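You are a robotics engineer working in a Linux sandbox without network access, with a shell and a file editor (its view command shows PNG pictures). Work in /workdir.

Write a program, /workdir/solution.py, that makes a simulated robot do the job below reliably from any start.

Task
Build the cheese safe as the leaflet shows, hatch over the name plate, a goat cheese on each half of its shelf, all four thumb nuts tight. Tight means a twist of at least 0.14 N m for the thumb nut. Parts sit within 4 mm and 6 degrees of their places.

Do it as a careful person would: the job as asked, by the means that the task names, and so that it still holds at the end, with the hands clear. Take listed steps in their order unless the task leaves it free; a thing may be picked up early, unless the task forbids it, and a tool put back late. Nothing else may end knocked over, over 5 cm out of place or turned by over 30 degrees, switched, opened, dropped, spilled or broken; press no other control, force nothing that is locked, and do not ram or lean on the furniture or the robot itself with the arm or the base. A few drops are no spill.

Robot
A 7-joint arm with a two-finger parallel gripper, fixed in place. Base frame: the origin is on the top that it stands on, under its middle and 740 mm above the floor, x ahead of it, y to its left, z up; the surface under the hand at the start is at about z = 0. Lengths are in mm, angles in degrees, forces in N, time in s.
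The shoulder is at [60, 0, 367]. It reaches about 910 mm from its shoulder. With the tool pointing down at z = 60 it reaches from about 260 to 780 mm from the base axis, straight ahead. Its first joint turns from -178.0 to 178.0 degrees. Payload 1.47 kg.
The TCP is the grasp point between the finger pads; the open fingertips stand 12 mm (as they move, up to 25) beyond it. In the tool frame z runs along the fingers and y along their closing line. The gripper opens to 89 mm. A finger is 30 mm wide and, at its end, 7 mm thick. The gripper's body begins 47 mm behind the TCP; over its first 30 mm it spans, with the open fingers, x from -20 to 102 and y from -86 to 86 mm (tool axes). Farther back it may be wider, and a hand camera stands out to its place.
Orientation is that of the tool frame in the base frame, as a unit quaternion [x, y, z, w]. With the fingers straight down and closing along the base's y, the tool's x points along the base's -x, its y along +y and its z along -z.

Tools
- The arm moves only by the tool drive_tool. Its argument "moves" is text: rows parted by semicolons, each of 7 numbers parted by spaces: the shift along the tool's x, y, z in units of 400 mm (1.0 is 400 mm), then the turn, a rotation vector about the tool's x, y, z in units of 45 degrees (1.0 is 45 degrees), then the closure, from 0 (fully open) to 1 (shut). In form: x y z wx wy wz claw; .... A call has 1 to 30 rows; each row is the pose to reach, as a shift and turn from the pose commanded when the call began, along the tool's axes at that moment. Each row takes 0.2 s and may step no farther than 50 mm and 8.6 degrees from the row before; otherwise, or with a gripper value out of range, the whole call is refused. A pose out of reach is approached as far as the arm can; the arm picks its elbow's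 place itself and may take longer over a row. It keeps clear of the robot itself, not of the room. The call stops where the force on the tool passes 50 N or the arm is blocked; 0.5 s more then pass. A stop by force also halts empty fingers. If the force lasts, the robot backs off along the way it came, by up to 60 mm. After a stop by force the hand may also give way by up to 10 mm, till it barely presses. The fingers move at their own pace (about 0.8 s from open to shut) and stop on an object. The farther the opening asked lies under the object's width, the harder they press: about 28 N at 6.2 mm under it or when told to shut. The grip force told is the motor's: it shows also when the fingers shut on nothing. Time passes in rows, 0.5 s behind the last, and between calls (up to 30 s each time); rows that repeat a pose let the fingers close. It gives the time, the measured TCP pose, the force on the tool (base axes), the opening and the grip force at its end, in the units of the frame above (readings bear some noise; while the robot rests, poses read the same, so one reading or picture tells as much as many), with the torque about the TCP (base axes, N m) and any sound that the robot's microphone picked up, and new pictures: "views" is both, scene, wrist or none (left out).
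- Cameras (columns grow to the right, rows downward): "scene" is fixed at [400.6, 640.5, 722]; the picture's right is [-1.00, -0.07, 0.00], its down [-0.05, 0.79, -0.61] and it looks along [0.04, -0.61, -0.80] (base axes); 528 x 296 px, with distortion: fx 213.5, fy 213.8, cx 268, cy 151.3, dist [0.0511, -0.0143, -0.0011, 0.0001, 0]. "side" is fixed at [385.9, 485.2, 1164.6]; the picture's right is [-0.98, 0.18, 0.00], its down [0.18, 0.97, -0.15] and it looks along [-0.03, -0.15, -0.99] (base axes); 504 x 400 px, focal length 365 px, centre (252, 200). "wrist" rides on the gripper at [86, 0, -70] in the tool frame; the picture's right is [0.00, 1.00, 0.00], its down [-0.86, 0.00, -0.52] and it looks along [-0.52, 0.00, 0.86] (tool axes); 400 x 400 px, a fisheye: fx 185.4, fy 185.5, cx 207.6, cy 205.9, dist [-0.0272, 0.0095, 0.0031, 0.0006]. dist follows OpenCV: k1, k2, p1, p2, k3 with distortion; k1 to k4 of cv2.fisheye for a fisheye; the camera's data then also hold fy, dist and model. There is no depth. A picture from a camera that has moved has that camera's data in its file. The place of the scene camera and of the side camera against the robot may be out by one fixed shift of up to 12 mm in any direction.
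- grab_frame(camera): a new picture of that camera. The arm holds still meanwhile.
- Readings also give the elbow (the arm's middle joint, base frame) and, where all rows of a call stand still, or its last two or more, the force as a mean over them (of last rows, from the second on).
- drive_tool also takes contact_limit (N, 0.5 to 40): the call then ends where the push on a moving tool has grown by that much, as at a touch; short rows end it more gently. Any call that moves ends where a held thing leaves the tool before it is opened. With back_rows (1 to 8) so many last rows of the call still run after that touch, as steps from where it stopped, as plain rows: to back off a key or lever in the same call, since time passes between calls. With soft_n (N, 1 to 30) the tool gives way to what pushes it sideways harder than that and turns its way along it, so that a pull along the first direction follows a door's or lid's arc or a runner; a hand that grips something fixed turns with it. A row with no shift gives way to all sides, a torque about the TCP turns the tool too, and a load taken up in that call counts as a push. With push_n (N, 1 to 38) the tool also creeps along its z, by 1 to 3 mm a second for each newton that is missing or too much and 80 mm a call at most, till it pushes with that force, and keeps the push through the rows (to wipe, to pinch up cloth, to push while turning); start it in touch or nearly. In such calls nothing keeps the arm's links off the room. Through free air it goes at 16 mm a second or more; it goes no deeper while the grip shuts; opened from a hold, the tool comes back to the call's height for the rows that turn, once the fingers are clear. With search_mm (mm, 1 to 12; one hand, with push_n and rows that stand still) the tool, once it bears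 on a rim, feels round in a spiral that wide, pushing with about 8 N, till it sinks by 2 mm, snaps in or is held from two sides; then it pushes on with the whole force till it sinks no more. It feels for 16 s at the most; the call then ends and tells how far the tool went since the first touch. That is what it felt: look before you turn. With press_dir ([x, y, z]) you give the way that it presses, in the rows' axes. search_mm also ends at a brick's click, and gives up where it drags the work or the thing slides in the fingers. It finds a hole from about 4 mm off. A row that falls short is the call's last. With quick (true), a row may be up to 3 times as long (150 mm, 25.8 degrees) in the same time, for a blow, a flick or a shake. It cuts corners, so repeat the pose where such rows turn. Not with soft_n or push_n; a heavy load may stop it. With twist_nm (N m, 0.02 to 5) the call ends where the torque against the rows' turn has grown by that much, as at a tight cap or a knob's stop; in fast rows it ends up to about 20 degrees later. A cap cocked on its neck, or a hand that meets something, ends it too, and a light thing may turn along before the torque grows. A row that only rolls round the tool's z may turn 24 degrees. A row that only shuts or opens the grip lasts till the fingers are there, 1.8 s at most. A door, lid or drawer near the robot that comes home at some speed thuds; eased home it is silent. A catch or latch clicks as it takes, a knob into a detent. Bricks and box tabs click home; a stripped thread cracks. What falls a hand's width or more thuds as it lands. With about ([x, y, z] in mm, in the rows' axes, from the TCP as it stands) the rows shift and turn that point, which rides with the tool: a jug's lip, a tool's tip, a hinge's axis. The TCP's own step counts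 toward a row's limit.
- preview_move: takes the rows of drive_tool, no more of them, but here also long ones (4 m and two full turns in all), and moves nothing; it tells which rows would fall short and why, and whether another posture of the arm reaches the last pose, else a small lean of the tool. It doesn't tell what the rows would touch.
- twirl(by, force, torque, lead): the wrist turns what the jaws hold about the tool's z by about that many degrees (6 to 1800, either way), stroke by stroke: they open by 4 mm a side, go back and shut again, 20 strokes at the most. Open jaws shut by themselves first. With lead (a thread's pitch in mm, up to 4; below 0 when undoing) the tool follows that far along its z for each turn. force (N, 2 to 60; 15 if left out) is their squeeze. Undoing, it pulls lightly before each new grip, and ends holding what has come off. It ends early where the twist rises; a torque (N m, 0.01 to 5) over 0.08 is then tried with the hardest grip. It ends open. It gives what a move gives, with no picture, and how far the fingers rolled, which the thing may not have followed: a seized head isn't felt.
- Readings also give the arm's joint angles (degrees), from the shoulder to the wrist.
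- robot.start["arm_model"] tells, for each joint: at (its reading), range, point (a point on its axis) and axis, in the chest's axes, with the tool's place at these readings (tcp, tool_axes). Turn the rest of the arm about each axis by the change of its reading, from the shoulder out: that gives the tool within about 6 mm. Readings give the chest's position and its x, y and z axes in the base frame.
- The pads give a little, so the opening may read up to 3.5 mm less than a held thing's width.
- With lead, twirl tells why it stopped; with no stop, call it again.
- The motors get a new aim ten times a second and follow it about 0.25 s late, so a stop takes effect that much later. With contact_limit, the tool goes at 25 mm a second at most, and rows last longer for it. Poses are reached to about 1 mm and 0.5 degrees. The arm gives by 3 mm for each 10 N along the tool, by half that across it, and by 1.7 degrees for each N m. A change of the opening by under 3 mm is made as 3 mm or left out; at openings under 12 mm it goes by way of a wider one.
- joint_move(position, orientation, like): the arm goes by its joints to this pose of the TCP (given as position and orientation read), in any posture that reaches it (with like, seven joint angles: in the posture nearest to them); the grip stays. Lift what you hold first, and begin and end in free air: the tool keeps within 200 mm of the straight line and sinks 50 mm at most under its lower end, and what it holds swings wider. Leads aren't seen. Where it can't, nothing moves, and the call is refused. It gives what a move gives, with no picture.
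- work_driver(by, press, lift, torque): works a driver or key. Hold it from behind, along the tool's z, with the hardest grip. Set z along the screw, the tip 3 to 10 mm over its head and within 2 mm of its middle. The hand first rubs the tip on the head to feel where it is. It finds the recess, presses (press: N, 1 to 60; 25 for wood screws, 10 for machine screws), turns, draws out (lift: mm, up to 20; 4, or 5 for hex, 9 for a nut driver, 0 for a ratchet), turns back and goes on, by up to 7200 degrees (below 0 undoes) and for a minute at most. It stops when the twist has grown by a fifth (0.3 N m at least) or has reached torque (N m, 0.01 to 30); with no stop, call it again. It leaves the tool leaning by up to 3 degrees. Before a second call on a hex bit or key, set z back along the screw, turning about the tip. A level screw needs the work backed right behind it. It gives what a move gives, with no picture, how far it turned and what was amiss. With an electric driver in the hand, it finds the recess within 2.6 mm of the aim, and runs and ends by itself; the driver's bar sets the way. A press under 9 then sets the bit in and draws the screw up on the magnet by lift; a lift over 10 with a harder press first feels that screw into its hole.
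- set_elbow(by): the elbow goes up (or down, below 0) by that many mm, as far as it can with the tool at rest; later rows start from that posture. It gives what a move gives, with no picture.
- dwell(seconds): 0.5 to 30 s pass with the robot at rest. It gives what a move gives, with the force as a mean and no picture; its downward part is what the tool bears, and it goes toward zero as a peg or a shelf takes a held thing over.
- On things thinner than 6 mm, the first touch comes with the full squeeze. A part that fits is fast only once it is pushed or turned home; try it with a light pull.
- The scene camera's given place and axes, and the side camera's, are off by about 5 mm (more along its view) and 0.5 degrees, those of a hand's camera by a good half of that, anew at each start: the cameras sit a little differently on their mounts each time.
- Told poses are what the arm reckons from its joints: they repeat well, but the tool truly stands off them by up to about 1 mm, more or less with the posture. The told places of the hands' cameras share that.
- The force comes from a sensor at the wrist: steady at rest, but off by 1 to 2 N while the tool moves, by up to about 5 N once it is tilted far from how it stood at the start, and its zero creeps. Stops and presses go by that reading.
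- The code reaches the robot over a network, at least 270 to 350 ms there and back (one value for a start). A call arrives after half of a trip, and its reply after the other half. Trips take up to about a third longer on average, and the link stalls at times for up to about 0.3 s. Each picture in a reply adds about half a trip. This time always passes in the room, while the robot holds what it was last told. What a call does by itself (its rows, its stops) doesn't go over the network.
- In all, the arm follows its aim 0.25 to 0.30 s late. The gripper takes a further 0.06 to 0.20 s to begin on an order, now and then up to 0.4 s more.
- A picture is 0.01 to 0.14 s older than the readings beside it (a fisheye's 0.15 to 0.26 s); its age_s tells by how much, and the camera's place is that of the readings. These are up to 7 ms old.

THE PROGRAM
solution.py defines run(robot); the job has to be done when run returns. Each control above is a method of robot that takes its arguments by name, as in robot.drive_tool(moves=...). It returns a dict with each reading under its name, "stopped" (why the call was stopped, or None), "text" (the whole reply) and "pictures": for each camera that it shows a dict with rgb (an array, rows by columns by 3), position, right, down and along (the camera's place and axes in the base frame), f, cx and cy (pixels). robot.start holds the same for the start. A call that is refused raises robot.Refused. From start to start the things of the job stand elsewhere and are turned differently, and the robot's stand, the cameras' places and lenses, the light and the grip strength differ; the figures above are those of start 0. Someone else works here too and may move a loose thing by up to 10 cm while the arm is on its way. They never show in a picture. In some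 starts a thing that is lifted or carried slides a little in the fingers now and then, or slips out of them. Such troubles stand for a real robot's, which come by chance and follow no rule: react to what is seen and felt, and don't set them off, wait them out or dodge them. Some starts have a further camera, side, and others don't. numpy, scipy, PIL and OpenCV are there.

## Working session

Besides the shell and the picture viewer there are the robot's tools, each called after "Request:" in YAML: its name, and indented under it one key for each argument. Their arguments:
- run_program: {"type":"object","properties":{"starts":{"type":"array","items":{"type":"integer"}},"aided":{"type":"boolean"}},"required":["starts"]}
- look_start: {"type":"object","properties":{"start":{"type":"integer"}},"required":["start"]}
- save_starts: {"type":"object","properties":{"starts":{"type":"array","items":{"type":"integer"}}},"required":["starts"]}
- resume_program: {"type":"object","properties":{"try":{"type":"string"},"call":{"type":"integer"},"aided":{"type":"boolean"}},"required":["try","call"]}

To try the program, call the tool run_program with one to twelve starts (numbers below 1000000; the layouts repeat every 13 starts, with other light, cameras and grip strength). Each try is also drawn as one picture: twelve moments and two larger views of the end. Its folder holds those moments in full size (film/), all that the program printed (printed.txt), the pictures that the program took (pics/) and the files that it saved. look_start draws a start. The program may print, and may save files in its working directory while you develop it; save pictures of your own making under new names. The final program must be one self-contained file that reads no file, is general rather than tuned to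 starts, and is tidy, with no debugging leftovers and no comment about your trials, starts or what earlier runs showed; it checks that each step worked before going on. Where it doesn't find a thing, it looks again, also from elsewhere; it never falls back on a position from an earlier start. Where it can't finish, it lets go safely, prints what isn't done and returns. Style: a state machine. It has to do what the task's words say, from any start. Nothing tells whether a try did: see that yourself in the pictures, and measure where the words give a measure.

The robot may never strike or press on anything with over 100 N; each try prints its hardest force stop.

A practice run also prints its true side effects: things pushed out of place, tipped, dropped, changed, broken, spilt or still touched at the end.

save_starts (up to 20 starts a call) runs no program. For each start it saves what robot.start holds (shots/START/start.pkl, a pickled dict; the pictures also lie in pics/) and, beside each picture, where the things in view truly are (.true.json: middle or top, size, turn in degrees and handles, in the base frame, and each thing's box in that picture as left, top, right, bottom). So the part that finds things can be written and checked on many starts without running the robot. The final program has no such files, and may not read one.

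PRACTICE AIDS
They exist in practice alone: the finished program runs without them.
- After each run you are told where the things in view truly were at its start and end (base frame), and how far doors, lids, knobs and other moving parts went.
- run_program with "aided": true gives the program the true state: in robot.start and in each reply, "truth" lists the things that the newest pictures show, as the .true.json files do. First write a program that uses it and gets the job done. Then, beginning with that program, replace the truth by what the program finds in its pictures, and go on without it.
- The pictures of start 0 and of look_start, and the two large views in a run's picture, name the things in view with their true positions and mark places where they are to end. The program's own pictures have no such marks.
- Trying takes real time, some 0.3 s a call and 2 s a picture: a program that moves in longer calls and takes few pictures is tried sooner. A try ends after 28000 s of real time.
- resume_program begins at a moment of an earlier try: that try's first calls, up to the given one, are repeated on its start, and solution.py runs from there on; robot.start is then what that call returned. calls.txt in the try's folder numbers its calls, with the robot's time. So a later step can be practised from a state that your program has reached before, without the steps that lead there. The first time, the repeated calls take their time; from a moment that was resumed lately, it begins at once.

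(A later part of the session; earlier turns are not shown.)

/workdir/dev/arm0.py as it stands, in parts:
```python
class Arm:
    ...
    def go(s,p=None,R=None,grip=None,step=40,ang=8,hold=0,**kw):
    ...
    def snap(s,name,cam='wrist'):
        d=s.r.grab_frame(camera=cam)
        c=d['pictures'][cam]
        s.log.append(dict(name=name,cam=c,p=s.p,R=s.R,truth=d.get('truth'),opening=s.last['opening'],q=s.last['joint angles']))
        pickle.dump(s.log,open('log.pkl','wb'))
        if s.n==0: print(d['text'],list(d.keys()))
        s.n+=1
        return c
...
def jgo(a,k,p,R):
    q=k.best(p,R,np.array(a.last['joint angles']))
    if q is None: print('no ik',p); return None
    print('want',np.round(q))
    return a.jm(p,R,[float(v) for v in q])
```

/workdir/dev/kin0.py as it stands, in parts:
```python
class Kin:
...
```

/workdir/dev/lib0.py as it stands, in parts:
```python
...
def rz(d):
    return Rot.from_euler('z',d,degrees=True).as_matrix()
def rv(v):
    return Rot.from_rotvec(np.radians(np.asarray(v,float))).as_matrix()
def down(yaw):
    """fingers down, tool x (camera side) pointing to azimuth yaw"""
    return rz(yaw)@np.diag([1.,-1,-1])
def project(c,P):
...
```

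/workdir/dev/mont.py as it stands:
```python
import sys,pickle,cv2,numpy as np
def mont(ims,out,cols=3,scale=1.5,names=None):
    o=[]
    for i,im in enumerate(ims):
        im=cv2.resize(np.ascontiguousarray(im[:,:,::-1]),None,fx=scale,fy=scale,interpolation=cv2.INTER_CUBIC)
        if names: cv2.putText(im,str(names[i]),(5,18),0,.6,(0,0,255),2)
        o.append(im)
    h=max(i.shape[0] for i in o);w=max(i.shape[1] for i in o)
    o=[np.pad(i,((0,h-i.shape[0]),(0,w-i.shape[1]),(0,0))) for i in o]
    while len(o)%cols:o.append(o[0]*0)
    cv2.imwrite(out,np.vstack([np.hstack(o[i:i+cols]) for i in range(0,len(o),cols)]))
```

View /workdir/v/a.png

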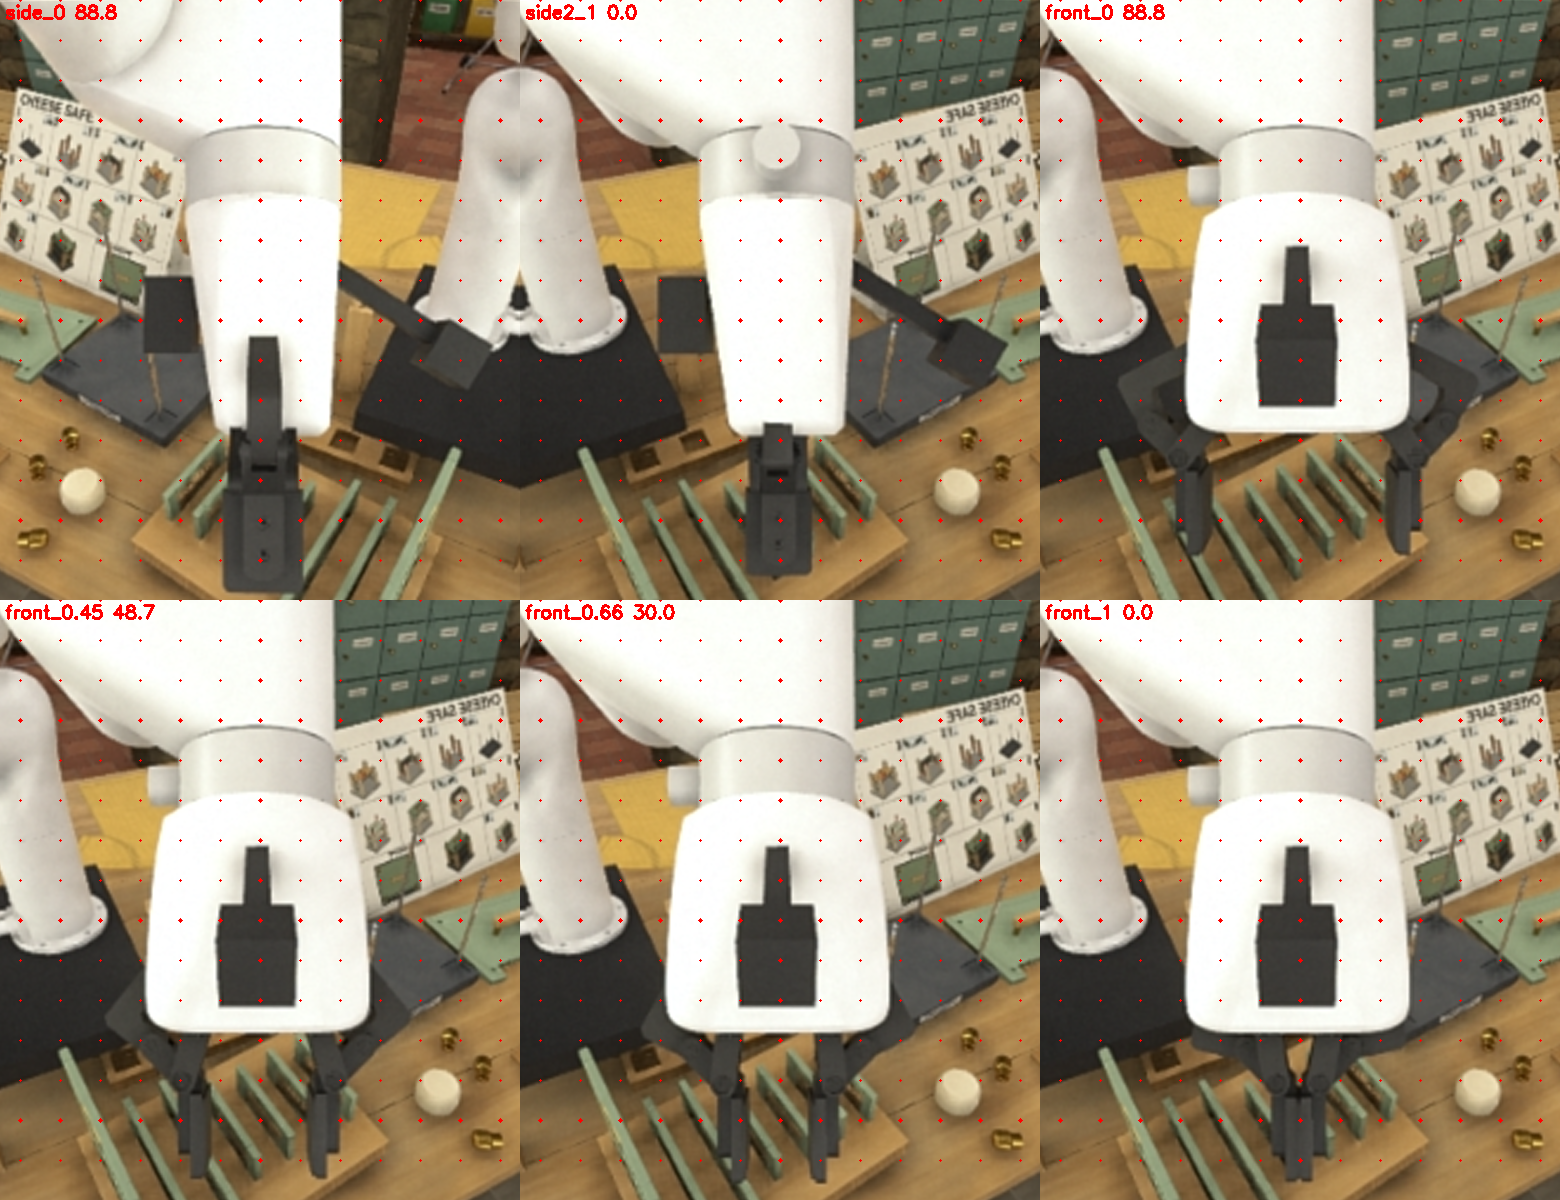

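```bash
cd /workdir
python3 -c "
import sys; sys.path.insert(0,'dev')
from lib0 import *
from mont import *
out=[]
for i in (0,1,4,6,7,8,13,14,17,19):
    s=pickle.load(open(f'shots/{i}/start.pkl','rb'))['pictures']['side']
    U,V=np.meshgrid(np.arange(-250,250,1.5),np.arange(250,-250,-1.5))
    uv=project(s,np.stack([U,V,U*0+100],-1)).astype(np.float32)
    im=cv2.remap(s['rgb'],uv[...,0],uv[...,1],cv2.INTER_CUBIC)
    for u in range(-200,250,50):
        for v in range(-200,250,50): cv2.circle(im,(int((u+250)/1.5),int((250-v)/1.5)),2 if u==0 or v==0 else 1,(255,0,0),-1)
    out.append(im)
mont(out,'v/a.png',5,1)
"
```

```text
(no output)
```

View /workdir/v/a.png

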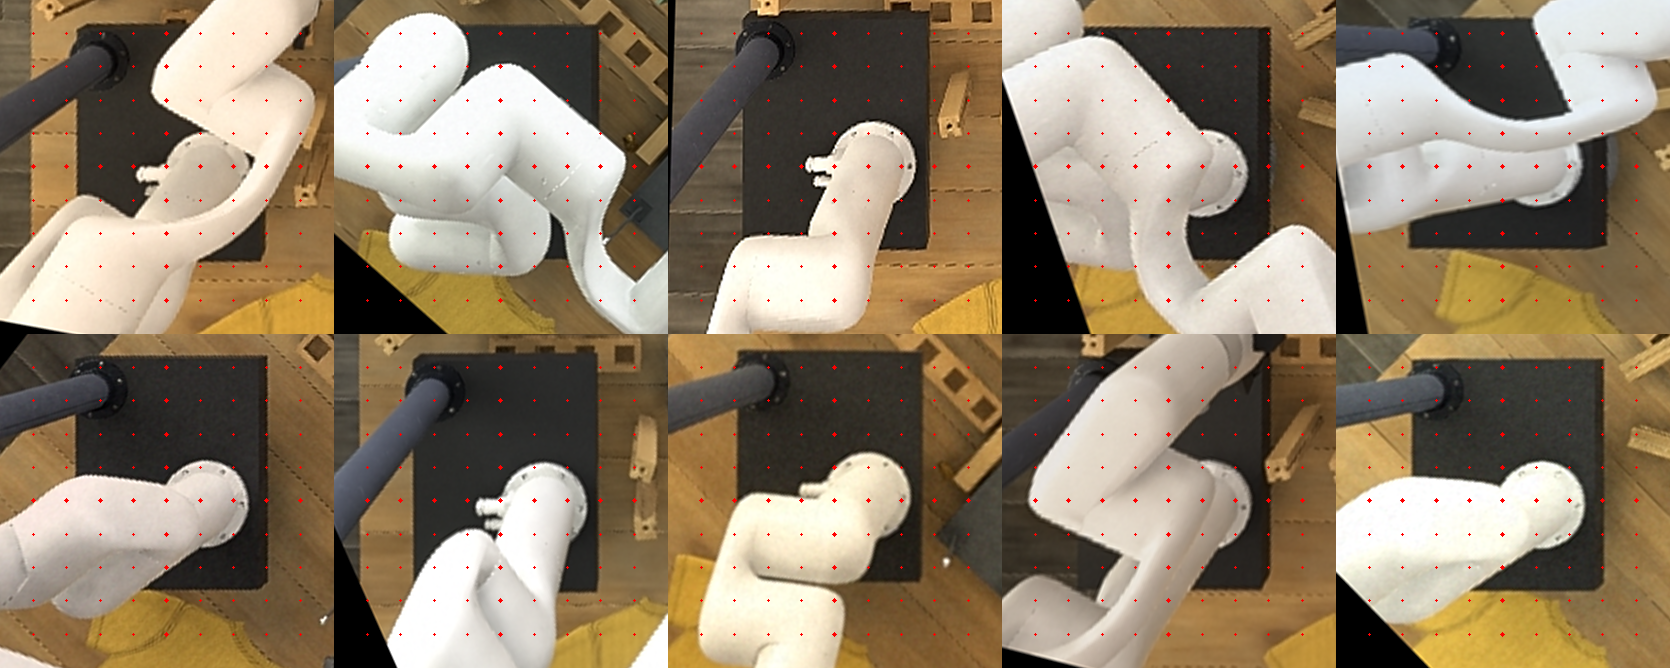

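```bash
cd /workdir
cat > dev/e3.py <<'EOF'
def run(robot):
    a=Arm(robot);k=Kin(robot.start)
    a.go([a.p[0],a.p[1],400])
    i=0
    for r,tilt,azs in [(360,0,[-80,-50,-20,10,40,70,100]),(620,25,[90,60,35,10,-15,-40,-65])]:
        for az in azs:
            p=np.array([60,0,345.])+rz(az)@[r,0,0]; R=down(az)@rv([0,tilt,0])
            if i==0: p[2]=380
            jgo(a,k,p,R)
            a.snap(f's{i}')
            if i in (2,5,10): a.snap(f'c{i}','scene' if i!=5 else 'side')
            i+=1
EOF
sed -i 's/^        print(.go.,np.round/        0 and print("go",np.round/; s/^            print(.go.,/            VERB and print("go",/; s/^        print(.jm.,/        VERB and print("jm",/; s/^    print(.want.,/    VERB and print("want",/' dev/arm0.py; echo "VERB=False" >> dev/arm0.py; sed -i 's/if s.n==0: print.*/pass/' dev/arm0.py
cat dev/lib0.py dev/kin0.py dev/arm0.py dev/e3.py > solution.py
```

```text
(no output)
```

Request:
run_program:
  starts: [1,2,3,5,6,7]
  aided: true

```text
start 1: the program ran to its end; ended at 40 s after 32 calls; force stops 0; side effects: none; picture: runs/006_start1/film.png
truly, at the start (base frame, mm): slate base middle [292.0, -54.0, 92.0], turned 48.0 degrees; grooved post middle [240.0, 55.0, 15.0], turned -43.0 degrees; grooved post middle [-84.0, 315.0, 15.0], turned -175.0 degrees; grooved post middle [42.0, 298.0, 15.0], turned 106.0 degrees; grooved post middle [207.0, 431.0, 73.0], turned -83.0 degrees; short screen middle [394.0, 190.0, 39.0], turned -135.0 degrees; short screen middle [366.0, 218.0, 39.0], turned -135.0 degrees; short screen middle [338.0, 246.0, 39.0], turned -135.0 degrees; short screen middle [310.0, 275.0, 39.0], turned -135.0 degrees; long screen middle [282.0, 303.0, 39.0], turned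 -135.0 degrees; long screen middle [254.0, 332.0, 39.0], turned -135.0 degrees; sliding hatch middle [225.0, 360.0, 93.0], turned -135.0 degrees; divided shelf middle [747.0, -123.0, 17.0], turned 137.0 degrees; goat cheese middle [564.0, 7.0, 20.0], turned 104.0 degrees; goat cheese middle [499.0, 125.0, 19.0], turned -22.0 degrees; notched roof middle [568.0, -188.0, 22.0], turned 135.0 degrees
truly, at the end (base frame, mm): slate base middle [292.0, -54.0, 92.0], turned 48.0 degrees; grooved post middle [240.0, 55.0, 15.0], turned -43.0 degrees; grooved post middle [-84.0, 315.0, 15.0], turned -175.0 degrees; grooved post middle [42.0, 298.0, 15.0], turned 106.0 degrees; grooved post middle [207.0, 431.0, 73.0], turned -83.0 degrees; short screen middle [394.0, 190.0, 39.0], turned -135.0 degrees; short screen middle [366.0, 218.0, 39.0], turned -135.0 degrees; short screen middle [338.0, 246.0, 39.0], turned -135.0 degrees; short screen middle [310.0, 275.0, 39.0], turned -135.0 degrees; long screen middle [282.0, 303.0, 39.0], turned -135.0 degrees; long screen middle [254.0, 332.0, 39.0], turned -135.0 degrees; sliding hatch middle [225.0, 360.0, 93.0], turned -135.0 degrees; divided shelf middle [747.0, -123.0, 17.0], turned 137.0 degrees; goat cheese middle [564.0, 7.0, 20.0], turned 104.0 degrees; goat cheese middle [499.0, 125.0, 19.0], turned -22.0 degrees; notched roof middle [568.0, -188.0, 22.0], turned 135.0 degrees

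start 2: the program ran to its end; ended at 41 s after 32 calls; force stops 0; side effects: none; picture: runs/006_start2/film.png
truly, at the start (base frame, mm): slate base middle [428.0, -19.0, 92.0], turned 135.0 degrees; grooved post middle [523.0, 100.0, 73.0], turned -20.0 degrees; grooved post middle [529.0, 237.0, 73.0], turned 19.0 degrees; grooved post middle [508.0, 308.0, 73.0], turned -36.0 degrees; grooved post middle [246.0, 483.0, 73.0], turned 3.0 degrees; short screen middle [410.0, 226.0, 39.0], turned -135.0 degrees; short screen middle [382.0, 255.0, 39.0], turned -135.0 degrees; short screen middle [353.0, 283.0, 39.0], turned -135.0 degrees; short screen middle [325.0, 311.0, 39.0], turned -135.0 degrees; long screen middle [297.0, 339.0, 39.0], turned -135.0 degrees; long screen middle [269.0, 368.0, 39.0], turned -135.0 degrees; sliding hatch middle [240.0, 396.0, 93.0], turned -135.0 degrees; divided shelf middle [797.0, -116.0, 17.0], turned 134.0 degrees; goat cheese middle [665.0, -50.0, 15.0], turned 51.0 degrees; goat cheese middle [737.0, 50.0, 21.0], turned -15.0 degrees; notched roof middle [613.0, -244.0, 22.0], turned 161.0 degrees
truly, at the end (base frame, mm): slate base middle [428.0, -19.0, 92.0], turned 135.0 degrees; grooved post middle [523.0, 100.0, 73.0], turned -20.0 degrees; grooved post middle [529.0, 237.0, 73.0], turned 19.0 degrees; grooved post middle [508.0, 308.0, 73.0], turned -36.0 degrees; grooved post middle [246.0, 483.0, 73.0], turned 3.0 degrees; short screen middle [410.0, 226.0, 39.0], turned -135.0 degrees; short screen middle [382.0, 255.0, 39.0], turned -135.0 degrees; short screen middle [353.0, 283.0, 39.0], turned -135.0 degrees; short screen middle [325.0, 311.0, 39.0], turned -135.0 degrees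; long screen middle [297.0, 339.0, 39.0], turned -135.0 degrees; long screen middle [269.0, 368.0, 39.0], turned -135.0 degrees; sliding hatch middle [240.0, 396.0, 93.0], turned -135.0 degrees; divided shelf middle [797.0, -116.0, 17.0], turned 134.0 degrees; goat cheese middle [665.0, -50.0, 15.0], turned 51.0 degrees; goat cheese middle [737.0, 50.0, 21.0], turned -15.0 degrees; notched roof middle [613.0, -244.0, 22.0], turned 161.0 degrees

start 3: the program ran to its end; ended at 39 s after 32 calls; force stops 0; side effects: none; picture: runs/006_start3/film.png
truly, at the start (base frame, mm): slate base middle [317.0, -39.0, 92.0], turned -136.0 degrees; grooved post middle [424.0, -125.0, 73.0], turned 42.0 degrees; grooved post middle [24.0, 322.0, 15.0], turned 67.0 degrees; grooved post middle [179.0, 239.0, 79.0], turned -48.0 degrees; grooved post middle [162.0, 527.0, 73.0], turned 112.0 degrees; short screen middle [369.0, 276.0, 39.0], turned -139.0 degrees; short screen middle [343.0, 307.0, 39.0], turned -139.0 degrees; short screen middle [317.0, 337.0, 39.0], turned -139.0 degrees; short screen middle [291.0, 367.0, 39.0], turned -139.0 degrees; long screen middle [265.0, 398.0, 39.0], turned -139.0 degrees; long screen middle [239.0, 428.0, 39.0], turned -139.0 degrees; sliding hatch middle [213.0, 459.0, 93.0], turned -139.0 degrees; divided shelf middle [777.0, -57.0, 17.0], turned 136.0 degrees; goat cheese middle [672.0, 91.0, 23.0], turned 22.0 degrees; goat cheese middle [552.0, 151.0, 19.0], turned -115.0 degrees; notched roof middle [580.0, -210.0, 22.0], turned 135.0 degrees
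truly, at the end (base frame, mm): slate base middle [317.0, -39.0, 92.0], turned -136.0 degrees; grooved post middle [424.0, -125.0, 73.0], turned 42.0 degrees; grooved post middle [24.0, 322.0, 15.0], turned 67.0 degrees; grooved post middle [179.0, 239.0, 79.0], turned -48.0 degrees; grooved post middle [162.0, 527.0, 73.0], turned 112.0 degrees; short screen middle [369.0, 276.0, 39.0], turned -139.0 degrees; short screen middle [343.0, 307.0, 39.0], turned -139.0 degrees; short screen middle [317.0, 337.0, 39.0], turned -139.0 degrees; short screen middle [291.0, 367.0, 39.0], turned -139.0 degrees; long screen middle [265.0, 398.0, 39.0], turned -139.0 degrees; long screen middle [239.0, 428.0, 39.0], turned -139.0 degrees; sliding hatch middle [213.0, 459.0, 93.0], turned -139.0 degrees; divided shelf middle [777.0, -57.0, 17.0], turned 136.0 degrees; goat cheese middle [672.0, 91.0, 23.0], turned 22.0 degrees; goat cheese middle [552.0, 151.0, 19.0], turned -115.0 degrees; notched roof middle [580.0, -210.0, 22.0], turned 135.0 degrees

start 5: the program ran to its end; ended at 42 s after 32 calls; force stops 0; side effects: none; picture: runs/006_start5/film.png
truly, at the start (base frame, mm): slate base middle [235.0, -310.0, 92.0], turned 90.0 degrees; grooved post middle [218.0, 144.0, 15.0], turned 95.0 degrees; grooved post middle [93.0, -188.0, 73.0], turned -114.0 degrees; grooved post middle [189.0, -5.0, 73.0], turned -2.0 degrees; grooved post middle [245.0, 66.0, 79.0], turned -90.0 degrees; short screen middle [395.0, -118.0, 39.0], turned -177.0 degrees; short screen middle [393.0, -78.0, 39.0], turned -177.0 degrees; short screen middle [390.0, -38.0, 39.0], turned -176.0 degrees; short screen middle [388.0, 2.0, 39.0], turned -176.0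 degrees; long screen middle [385.0, 42.0, 39.0], turned -176.0 degrees; long screen middle [383.0, 82.0, 39.0], turned -176.0 degrees; sliding hatch middle [381.0, 121.0, 93.0], turned -176.0 degrees; divided shelf middle [447.0, -629.0, 17.0], turned 82.0 degrees; goat cheese middle [491.0, -431.0, 23.0], turned 12.0 degrees; goat cheese middle [491.0, -334.0, 23.0], turned 34.0 degrees; notched roof middle [265.0, -605.0, 22.0], turned 93.0 degrees
truly, at the end (base frame, mm): slate base middle [235.0, -310.0, 92.0], turned 90.0 degrees; grooved post middle [218.0, 144.0, 15.0], turned 95.0 degrees; grooved post middle [93.0, -188.0, 73.0], turned -114.0 degrees; grooved post middle [189.0, -5.0, 73.0], turned -2.0 degrees; grooved post middle [245.0, 66.0, 79.0], turned -90.0 degrees; short screen middle [395.0, -118.0, 39.0], turned -177.0 degrees; short screen middle [393.0, -78.0, 39.0], turned -177.0 degrees; short screen middle [390.0, -38.0, 39.0], turned -176.0 degrees; short screen middle [388.0, 2.0, 39.0], turned -176.0 degrees; long screen middle [385.0, 42.0, 39.0], turned -176.0 degrees; long screen middle [383.0, 82.0, 39.0], turned -176.0 degrees; sliding hatch middle [381.0, 121.0, 93.0], turned -176.0 degrees; divided shelf middle [447.0, -629.0, 17.0], turned 82.0 degrees; goat cheese middle [491.0, -431.0, 23.0], turned 12.0 degrees; goat cheese middle [491.0, -334.0, 23.0], turned 34.0 degrees; notched roof middle [265.0, -605.0, 22.0], turned 93.0 degrees

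start 6: the program ran to its end; ended at 39 s after 32 calls; force stops 0; side effects: none; picture: runs/006_start6/film.png
truly, at the start (base frame, mm): slate base middle [458.0, 1.0, 92.0], turned 140.0 degrees; grooved post middle [296.0, 140.0, 79.0], turned -49.0 degrees; grooved post middle [232.0, 67.0, 15.0], turned 73.0 degrees; grooved post middle [222.0, 225.0, 37.0], turned -139.0 degrees; grooved post middle [116.0, 367.0, 73.0], turned -153.0 degrees; short screen middle [442.0, 246.0, 39.0], turned -130.0 degrees; short screen middle [411.0, 272.0, 39.0], turned -130.0 degrees; short screen middle [381.0, 298.0, 39.0], turned -130.0 degrees; short screen middle [350.0, 324.0, 39.0], turned -130.0 degrees; long screen middle [319.0, 350.0, 39.0], turned -130.0 degrees; long screen middle [290.0, 376.0, 39.0], turned -130.0 degrees; sliding hatch middle [259.0, 401.0, 93.0], turned -130.0 degrees; divided shelf middle [801.0, -123.0, 17.0], turned 135.0 degrees; goat cheese middle [727.0, 4.0, 22.0], turned 14.0 degrees; goat cheese middle [688.0, 103.0, 20.0], turned 149.0 degrees; notched roof middle [632.0, -198.0, 22.0], turned 136.0 degrees
truly, at the end (base frame, mm): slate base middle [458.0, 1.0, 92.0], turned 140.0 degrees; grooved post middle [296.0, 140.0, 79.0], turned -49.0 degrees; grooved post middle [232.0, 67.0, 15.0], turned 73.0 degrees; grooved post middle [222.0, 225.0, 37.0], turned -139.0 degrees; grooved post middle [116.0, 367.0, 73.0], turned -153.0 degrees; short screen middle [442.0, 246.0, 39.0], turned -130.0 degrees; short screen middle [411.0, 272.0, 39.0], turned -130.0 degrees; short screen middle [381.0, 298.0, 39.0], turned -130.0 degrees; short screen middle [350.0, 324.0, 39.0], turned -130.0 degrees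; long screen middle [319.0, 350.0, 39.0], turned -130.0 degrees; long screen middle [290.0, 376.0, 39.0], turned -130.0 degrees; sliding hatch middle [259.0, 401.0, 93.0], turned -130.0 degrees; divided shelf middle [801.0, -123.0, 17.0], turned 135.0 degrees; goat cheese middle [727.0, 4.0, 22.0], turned 14.0 degrees; goat cheese middle [688.0, 103.0, 20.0], turned 149.0 degrees; notched roof middle [632.0, -198.0, 22.0], turned 136.0 degrees

start 7: the program ran to its end; ended at 40 s after 32 calls; force stops 0; side effects: none; picture: runs/006_start7/film.png
truly, at the start (base frame, mm): slate base middle [442.0, -46.0, 92.0], turned 134.0 degrees; grooved post middle [242.0, 100.0, 29.0], turned 45.0 degrees; grooved post middle [278.0, 13.0, 73.0], turned 115.0 degrees; grooved post middle [179.0, 354.0, 15.0], turned -17.0 degrees; grooved post middle [100.0, 296.0, 73.0], turned 136.0 degrees; short screen middle [446.0, 191.0, 39.0], turned -135.0 degrees; short screen middle [417.0, 220.0, 39.0], turned -135.0 degrees; short screen middle [389.0, 248.0, 39.0], turned -135.0 degrees; short screen middle [361.0, 276.0, 39.0], turned -135.0 degrees; long screen middle [333.0, 305.0, 39.0], turned -135.0 degrees; long screen middle [304.0, 333.0, 39.0], turned -135.0 degrees; sliding hatch middle [276.0, 362.0, 93.0], turned -135.0 degrees; divided shelf middle [835.0, -167.0, 17.0], turned 137.0 degrees; goat cheese middle [608.0, -4.0, 15.0], turned 60.0 degrees; goat cheese middle [715.0, 73.0, 21.0], turned 76.0 degrees; notched roof middle [664.0, -282.0, 22.0], turned 145.0 degrees
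truly, at the end (base frame, mm): slate base middle [442.0, -46.0, 92.0], turned 134.0 degrees; grooved post middle [242.0, 100.0, 29.0], turned 45.0 degrees; grooved post middle [278.0, 13.0, 73.0], turned 115.0 degrees; grooved post middle [179.0, 354.0, 15.0], turned -17.0 degrees; grooved post middle [100.0, 296.0, 73.0], turned 136.0 degrees; short screen middle [446.0, 191.0, 39.0], turned -135.0 degrees; short screen middle [417.0, 220.0, 39.0], turned -135.0 degrees; short screen middle [389.0, 248.0, 39.0], turned -135.0 degrees; short screen middle [361.0, 276.0, 39.0], turned -135.0 degrees; long screen middle [333.0, 305.0, 39.0], turned -135.0 degrees; long screen middle [304.0, 333.0, 39.0], turned -135.0 degrees; sliding hatch middle [276.0, 362.0, 93.0], turned -135.0 degrees; divided shelf middle [835.0, -167.0, 17.0], turned 137.0 degrees; goat cheese middle [608.0, -4.0, 15.0], turned 60.0 degrees; goat cheese middle [715.0, 73.0, 21.0], turned 76.0 degrees; notched roof middle [664.0, -282.0, 22.0], turned 145.0 degrees
```

```bash
ls /workdir/runs
```

```text
002_start6
003_start0
004_start0
005_start4
006_start1
006_start2
006_start3
006_start5
006_start6
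006_start7
```

Request:
run_program:
  starts: [13,4,8,9,10,11,12]
  aided: true

```text
start 13: the program ran to its end; ended at 41 s after 32 calls; force stops 0; side effects: none; picture: runs/007_start13/film.png
truly, at the start (base frame, mm): slate base middle [360.0, 185.0, 92.0], turned -180.0 degrees; grooved post middle [346.0, 392.0, 73.0], turned -169.0 degrees; grooved post middle [209.0, 74.0, 73.0], turned 161.0 degrees; grooved post middle [-153.0, 259.0, 73.0], turned -137.0 degrees; grooved post middle [212.0, -10.0, 73.0], turned 5.0 degrees; short screen middle [170.0, 370.0, 39.0], turned -92.0 degrees; short screen middle [130.0, 371.0, 39.0], turned -92.0 degrees; short screen middle [90.0, 372.0, 39.0], turned -92.0 degrees; short screen middle [50.0, 374.0, 39.0], turned -92.0 degrees; long screen middle [10.0, 375.0, 39.0], turned -92.0 degrees; long screen middle [-30.0, 376.0, 39.0], turned -92.0 degrees; sliding hatch middle [-70.0, 377.0, 93.0], turned -92.0 degrees; divided shelf middle [785.0, 423.0, 17.0], turned -23.0 degrees; goat cheese middle [468.0, 357.0, 15.0], turned 100.0 degrees; goat cheese middle [441.0, 471.0, 19.0], turned -164.0 degrees; notched roof middle [612.0, 185.0, 22.0], turned -174.0 degrees
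truly, at the end (base frame, mm): slate base middle [360.0, 185.0, 92.0], turned -180.0 degrees; grooved post middle [346.0, 392.0, 73.0], turned -169.0 degrees; grooved post middle [209.0, 74.0, 73.0], turned 161.0 degrees; grooved post middle [-153.0, 259.0, 73.0], turned -137.0 degrees; grooved post middle [212.0, -10.0, 73.0], turned 5.0 degrees; short screen middle [170.0, 370.0, 39.0], turned -92.0 degrees; short screen middle [130.0, 371.0, 39.0], turned -92.0 degrees; short screen middle [90.0, 372.0, 39.0], turned -92.0 degrees; short screen middle [50.0, 374.0, 39.0], turned -92.0 degrees; long screen middle [10.0, 375.0, 39.0], turned -92.0 degrees; long screen middle [-30.0, 376.0, 39.0], turned -92.0 degrees; sliding hatch middle [-70.0, 377.0, 93.0], turned -92.0 degrees; divided shelf middle [785.0, 423.0, 17.0], turned -23.0 degrees; goat cheese middle [468.0, 357.0, 15.0], turned 100.0 degrees; goat cheese middle [441.0, 471.0, 19.0], turned -164.0 degrees; notched roof middle [612.0, 185.0, 22.0], turned -174.0 degrees

start 4: the program ran to its end; ended at 37 s after 32 calls; force stops 0; side effects: none; picture: runs/007_start4/film.png
truly, at the start (base frame, mm): slate base middle [458.0, 196.0, 92.0], turned 173.0 degrees; grooved post middle [-83.0, 254.0, 73.0], turned 89.0 degrees; grooved post middle [366.0, 51.0, 73.0], turned -147.0 degrees; grooved post middle [272.0, 78.0, 73.0], turned -159.0 degrees; grooved post middle [179.0, 77.0, 73.0], turned -80.0 degrees; short screen middle [278.0, 339.0, 39.0], turned -97.0 degrees; short screen middle [238.0, 344.0, 39.0], turned -97.0 degrees; short screen middle [199.0, 349.0, 39.0], turned -97.0 degrees; short screen middle [159.0, 354.0, 39.0], turned -97.0 degrees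; long screen middle [119.0, 360.0, 39.0], turned -97.0 degrees; long screen middle [80.0, 365.0, 39.0], turned -97.0 degrees; sliding hatch middle [40.0, 370.0, 93.0], turned -97.0 degrees; divided shelf middle [801.0, 373.0, 17.0], turned -174.0 degrees; goat cheese middle [656.0, 464.0, 19.0], turned -3.0 degrees; goat cheese middle [402.0, 395.0, 15.0], turned 126.0 degrees; notched roof middle [708.0, 202.0, 22.0], turned -178.0 degrees
truly, at the end (base frame, mm): slate base middle [458.0, 196.0, 92.0], turned 173.0 degrees; grooved post middle [-83.0, 254.0, 73.0], turned 89.0 degrees; grooved post middle [366.0, 51.0, 73.0], turned -147.0 degrees; grooved post middle [272.0, 78.0, 73.0], turned -159.0 degrees; grooved post middle [179.0, 77.0, 73.0], turned -80.0 degrees; short screen middle [278.0, 339.0, 39.0], turned -97.0 degrees; short screen middle [238.0, 344.0, 39.0], turned -97.0 degrees; short screen middle [199.0, 349.0, 39.0], turned -97.0 degrees; short screen middle [159.0, 354.0, 39.0], turned -97.0 degrees; long screen middle [119.0, 360.0, 39.0], turned -97.0 degrees; long screen middle [80.0, 365.0, 39.0], turned -97.0 degrees; sliding hatch middle [40.0, 370.0, 93.0], turned -97.0 degrees; divided shelf middle [801.0, 373.0, 17.0], turned -174.0 degrees; goat cheese middle [656.0, 464.0, 19.0], turned -3.0 degrees; goat cheese middle [402.0, 395.0, 15.0], turned 126.0 degrees; notched roof middle [708.0, 202.0, 22.0], turned -178.0 degrees

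start 8: the program ran to its end; ended at 40 s after 32 calls; force stops 0; side effects: none; picture: runs/007_start8/film.png
truly, at the start (base frame, mm): slate base middle [364.0, -111.0, 92.0], turned 53.0 degrees; grooved post middle [197.0, 408.0, 73.0], turned 126.0 degrees; grooved post middle [438.0, 49.0, 73.0], turned -132.0 degrees; grooved post middle [507.0, -23.0, 73.0], turned 134.0 degrees; grooved post middle [138.0, 336.0, 73.0], turned 28.0 degrees; short screen middle [445.0, 191.0, 39.0], turned -135.0 degrees; short screen middle [417.0, 219.0, 39.0], turned -135.0 degrees; short screen middle [389.0, 248.0, 39.0], turned -135.0 degrees; short screen middle [361.0, 276.0, 39.0], turned -135.0 degrees; long screen middle [332.0, 304.0, 39.0], turned -135.0 degrees; long screen middle [304.0, 332.0, 39.0], turned -135.0 degrees; sliding hatch middle [276.0, 361.0, 93.0], turned -135.0 degrees; divided shelf middle [849.0, -172.0, 17.0], turned 136.0 degrees; goat cheese middle [634.0, 161.0, 15.0], turned 55.0 degrees; goat cheese middle [698.0, -74.0, 15.0], turned -118.0 degrees; notched roof middle [629.0, -196.0, 22.0], turned 137.0 degrees
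truly, at the end (base frame, mm): slate base middle [364.0, -111.0, 92.0], turned 53.0 degrees; grooved post middle [197.0, 408.0, 73.0], turned 126.0 degrees; grooved post middle [438.0, 49.0, 73.0], turned -132.0 degrees; grooved post middle [507.0, -23.0, 73.0], turned 134.0 degrees; grooved post middle [138.0, 336.0, 73.0], turned 28.0 degrees; short screen middle [445.0, 191.0, 39.0], turned -135.0 degrees; short screen middle [417.0, 219.0, 39.0], turned -135.0 degrees; short screen middle [389.0, 248.0, 39.0], turned -135.0 degrees; short screen middle [361.0, 276.0, 39.0], turned -135.0 degrees; long screen middle [332.0, 304.0, 39.0], turned -135.0 degrees; long screen middle [304.0, 332.0, 39.0], turned -135.0 degrees; sliding hatch middle [276.0, 361.0, 93.0], turned -135.0 degrees; divided shelf middle [849.0, -172.0, 17.0], turned 136.0 degrees; goat cheese middle [634.0, 161.0, 15.0], turned 55.0 degrees; goat cheese middle [698.0, -74.0, 15.0], turned -118.0 degrees; notched roof middle [629.0, -196.0, 22.0], turned 137.0 degrees

start 9: the program ran to its end; ended at 40 s after 32 calls; force stops 0; side effects: none; picture: runs/007_start9/film.png
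truly, at the start (base frame, mm): slate base middle [285.0, -360.0, 92.0], turned 90.0 degrees; grooved post middle [116.0, -267.0, 73.0], turned 100.0 degrees; grooved post middle [285.0, 109.0, 73.0], turned 98.0 degrees; grooved post middle [88.0, -200.0, 73.0], turned 150.0 degrees; grooved post middle [287.0, 31.0, 79.0], turned -90.0 degrees; short screen middle [430.0, -208.0, 39.0], turned -180.0 degrees; short screen middle [430.0, -168.0, 39.0], turned -180.0 degrees; short screen middle [430.0, -128.0, 39.0], turned -180.0 degrees; short screen middle [430.0, -88.0, 39.0], turned -180.0 degrees; long screen middle [430.0, -48.0, 39.0], turned -180.0 degrees; long screen middle [430.0, -8.0, 39.0], turned -180.0 degrees; sliding hatch middle [429.0, 32.0, 93.0], turned -180.0 degrees; divided shelf middle [493.0, -708.0, 17.0], turned 108.0 degrees; goat cheese middle [535.0, -479.0, 23.0], turned -122.0 degrees; goat cheese middle [521.0, -354.0, 15.0], turned 5.0 degrees; notched roof middle [310.0, -630.0, 22.0], turned 90.0 degrees
truly, at the end (base frame, mm): slate base middle [285.0, -360.0, 92.0], turned 90.0 degrees; grooved post middle [116.0, -267.0, 73.0], turned 100.0 degrees; grooved post middle [285.0, 109.0, 73.0], turned 98.0 degrees; grooved post middle [88.0, -200.0, 73.0], turned 150.0 degrees; grooved post middle [287.0, 31.0, 79.0], turned -90.0 degrees; short screen middle [430.0, -208.0, 39.0], turned -180.0 degrees; short screen middle [430.0, -168.0, 39.0], turned -180.0 degrees; short screen middle [430.0, -128.0, 39.0], turned -180.0 degrees; short screen middle [430.0, -88.0, 39.0], turned -180.0 degrees; long screen middle [430.0, -48.0, 39.0], turned -180.0 degrees; long screen middle [430.0, -8.0, 39.0], turned -180.0 degrees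; sliding hatch middle [429.0, 32.0, 93.0], turned -180.0 degrees; divided shelf middle [493.0, -708.0, 17.0], turned 108.0 degrees; goat cheese middle [535.0, -479.0, 23.0], turned -122.0 degrees; goat cheese middle [521.0, -354.0, 15.0], turned 5.0 degrees; notched roof middle [310.0, -630.0, 22.0], turned 90.0 degrees

start 10: the program ran to its end; ended at 41 s after 32 calls; force stops 0; side effects: none; picture: runs/007_start10/film.png
truly, at the start (base frame, mm): slate base middle [430.0, 63.0, 92.0], turned 88.0 degrees; grooved post middle [348.0, 360.0, 73.0], turned -160.0 degrees; grooved post middle [489.0, 273.0, 73.0], turned 135.0 degrees; grooved post middle [426.0, 234.0, 73.0], turned -20.0 degrees; grooved post middle [340.0, 292.0, 73.0], turned -55.0 degrees; short screen middle [265.0, 337.0, 39.0], turned -90.0 degrees; short screen middle [225.0, 336.0, 39.0], turned -90.0 degrees; short screen middle [185.0, 336.0, 39.0], turned -90.0 degrees; short screen middle [145.0, 336.0, 39.0], turned -90.0 degrees; long screen middle [105.0, 335.0, 39.0], turned -90.0 degrees; long screen middle [65.0, 335.0, 39.0], turned -90.0 degrees; sliding hatch middle [25.0, 335.0, 93.0], turned -90.0 degrees; divided shelf middle [799.0, 397.0, 17.0], turned -175.0 degrees; goat cheese middle [414.0, 388.0, 15.0], turned 72.0 degrees; goat cheese middle [566.0, 326.0, 15.0], turned 24.0 degrees; notched roof middle [740.0, 201.0, 22.0], turned 176.0 degrees
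truly, at the end (base frame, mm): slate base middle [430.0, 63.0, 92.0], turned 88.0 degrees; grooved post middle [348.0, 360.0, 73.0], turned -160.0 degrees; grooved post middle [489.0, 273.0, 73.0], turned 135.0 degrees; grooved post middle [426.0, 234.0, 73.0], turned -20.0 degrees; grooved post middle [340.0, 292.0, 73.0], turned -55.0 degrees; short screen middle [265.0, 337.0, 39.0], turned -90.0 degrees; short screen middle [225.0, 336.0, 39.0], turned -90.0 degrees; short screen middle [185.0, 336.0, 39.0], turned -90.0 degrees; short screen middle [145.0, 336.0, 39.0], turned -90.0 degrees; long screen middle [105.0, 335.0, 39.0], turned -90.0 degrees; long screen middle [65.0, 335.0, 39.0], turned -90.0 degrees; sliding hatch middle [25.0, 335.0, 93.0], turned -90.0 degrees; divided shelf middle [799.0, 397.0, 17.0], turned -175.0 degrees; goat cheese middle [414.0, 388.0, 15.0], turned 72.0 degrees; goat cheese middle [566.0, 326.0, 15.0], turned 24.0 degrees; notched roof middle [740.0, 201.0, 22.0], turned 176.0 degrees

start 11: the program ran to its end; ended at 40 s after 32 calls; force stops 0; side effects: none; picture: runs/007_start11/film.png
truly, at the start (base frame, mm): slate base middle [411.0, -65.0, 92.0], turned -133.0 degrees; grooved post middle [138.0, 311.0, 73.0], turned 18.0 degrees; grooved post middle [267.0, 5.0, 73.0], turned 61.0 degrees; grooved post middle [463.0, 353.0, 73.0], turned 89.0 degrees; grooved post middle [157.0, 387.0, 73.0], turned 37.0 degrees; short screen middle [445.0, 191.0, 39.0], turned -135.0 degrees; short screen middle [417.0, 219.0, 39.0], turned -135.0 degrees; short screen middle [389.0, 248.0, 39.0], turned -135.0 degrees; short screen middle [361.0, 276.0, 39.0], turned -135.0 degrees;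 long screen middle [332.0, 304.0, 39.0], turned -135.0 degrees; long screen middle [304.0, 332.0, 39.0], turned -135.0 degrees; sliding hatch middle [276.0, 361.0, 93.0], turned -135.0 degrees; divided shelf middle [828.0, -206.0, 17.0], turned 141.0 degrees; goat cheese middle [720.0, -60.0, 20.0], turned -20.0 degrees; goat cheese middle [649.0, 7.0, 19.0], turned -124.0 degrees; notched roof middle [654.0, -297.0, 22.0], turned 137.0 degrees
truly, at the end (base frame, mm): slate base middle [411.0, -65.0, 92.0], turned -133.0 degrees; grooved post middle [138.0, 311.0, 73.0], turned 18.0 degrees; grooved post middle [267.0, 5.0, 73.0], turned 61.0 degrees; grooved post middle [463.0, 353.0, 73.0], turned 89.0 degrees; grooved post middle [157.0, 387.0, 73.0], turned 37.0 degrees; short screen middle [445.0, 191.0, 39.0], turned -135.0 degrees; short screen middle [417.0, 219.0, 39.0], turned -135.0 degrees; short screen middle [389.0, 248.0, 39.0], turned -135.0 degrees; short screen middle [361.0, 276.0, 39.0], turned -135.0 degrees; long screen middle [332.0, 304.0, 39.0], turned -135.0 degrees; long screen middle [304.0, 332.0, 39.0], turned -135.0 degrees; sliding hatch middle [276.0, 361.0, 93.0], turned -135.0 degrees; divided shelf middle [828.0, -206.0, 17.0], turned 141.0 degrees; goat cheese middle [720.0, -60.0, 20.0], turned -20.0 degrees; goat cheese middle [649.0, 7.0, 19.0], turned -124.0 degrees; notched roof middle [654.0, -297.0, 22.0], turned 137.0 degrees

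start 12: the program ran to its end; ended at 41 s after 32 calls; force stops 0; side effects: none; picture: runs/007_start12/film.png
truly, at the start (base frame, mm): slate base middle [421.0, -18.0, 92.0], turned 135.0 degrees; grooved post middle [555.0, 214.0, 73.0], turned -90.0 degrees; grooved post middle [140.0, 429.0, 73.0], turned 46.0 degrees; grooved post middle [70.0, 321.0, 15.0], turned 0.0 degrees; grooved post middle [18.0, 257.0, 73.0], turned 123.0 degrees; short screen middle [425.0, 237.0, 39.0], turned -138.0 degrees; short screen middle [398.0, 267.0, 39.0], turned -138.0 degrees; short screen middle [371.0, 296.0, 39.0], turned -138.0 degrees; short screen middle [344.0, 326.0, 39.0], turned -138.0 degrees; long screen middle [318.0, 356.0, 39.0], turned -138.0 degrees; long screen middle [291.0, 386.0, 39.0], turned -138.0 degrees; sliding hatch middle [264.0, 415.0, 93.0], turned -138.0 degrees; divided shelf middle [789.0, -130.0, 17.0], turned 136.0 degrees; goat cheese middle [587.0, 18.0, 15.0], turned -1.0 degrees; goat cheese middle [651.0, 130.0, 21.0], turned -61.0 degrees; notched roof middle [632.0, -249.0, 22.0], turned 136.0 degrees
truly, at the end (base frame, mm): slate base middle [421.0, -18.0, 92.0], turned 135.0 degrees; grooved post middle [555.0, 214.0, 73.0], turned -90.0 degrees; grooved post middle [140.0, 429.0, 73.0], turned 46.0 degrees; grooved post middle [70.0, 321.0, 15.0], turned 0.0 degrees; grooved post middle [18.0, 257.0, 73.0], turned 123.0 degrees; short screen middle [425.0, 237.0, 39.0], turned -138.0 degrees; short screen middle [398.0, 267.0, 39.0], turned -138.0 degrees; short screen middle [371.0, 296.0, 39.0], turned -138.0 degrees; short screen middle [344.0, 326.0, 39.0], turned -138.0 degrees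; long screen middle [318.0, 356.0, 39.0], turned -138.0 degrees; long screen middle [291.0, 386.0, 39.0], turned -138.0 degrees; sliding hatch middle [264.0, 415.0, 93.0], turned -138.0 degrees; divided shelf middle [789.0, -130.0, 17.0], turned 136.0 degrees; goat cheese middle [587.0, 18.0, 15.0], turned -1.0 degrees; goat cheese middle [651.0, 130.0, 21.0], turned -61.0 degrees; notched roof middle [632.0, -249.0, 22.0], turned 136.0 degrees
```

```bash
cd /workdir
python3 -c "
import sys; sys.path.insert(0,'dev')
from mont import *
L=pickle.load(open('runs/006_start6/log.pkl','rb'))
L=[l for l in L if l['name'][0]=='s']
ii=[2,3,4,5,9,10,11,12]
mont([L[i]['cam']['rgb'] for i in ii],'v/a.png',4,1.1,[L[i]['name'] for i in ii])
"
```

```text
(no output)
```

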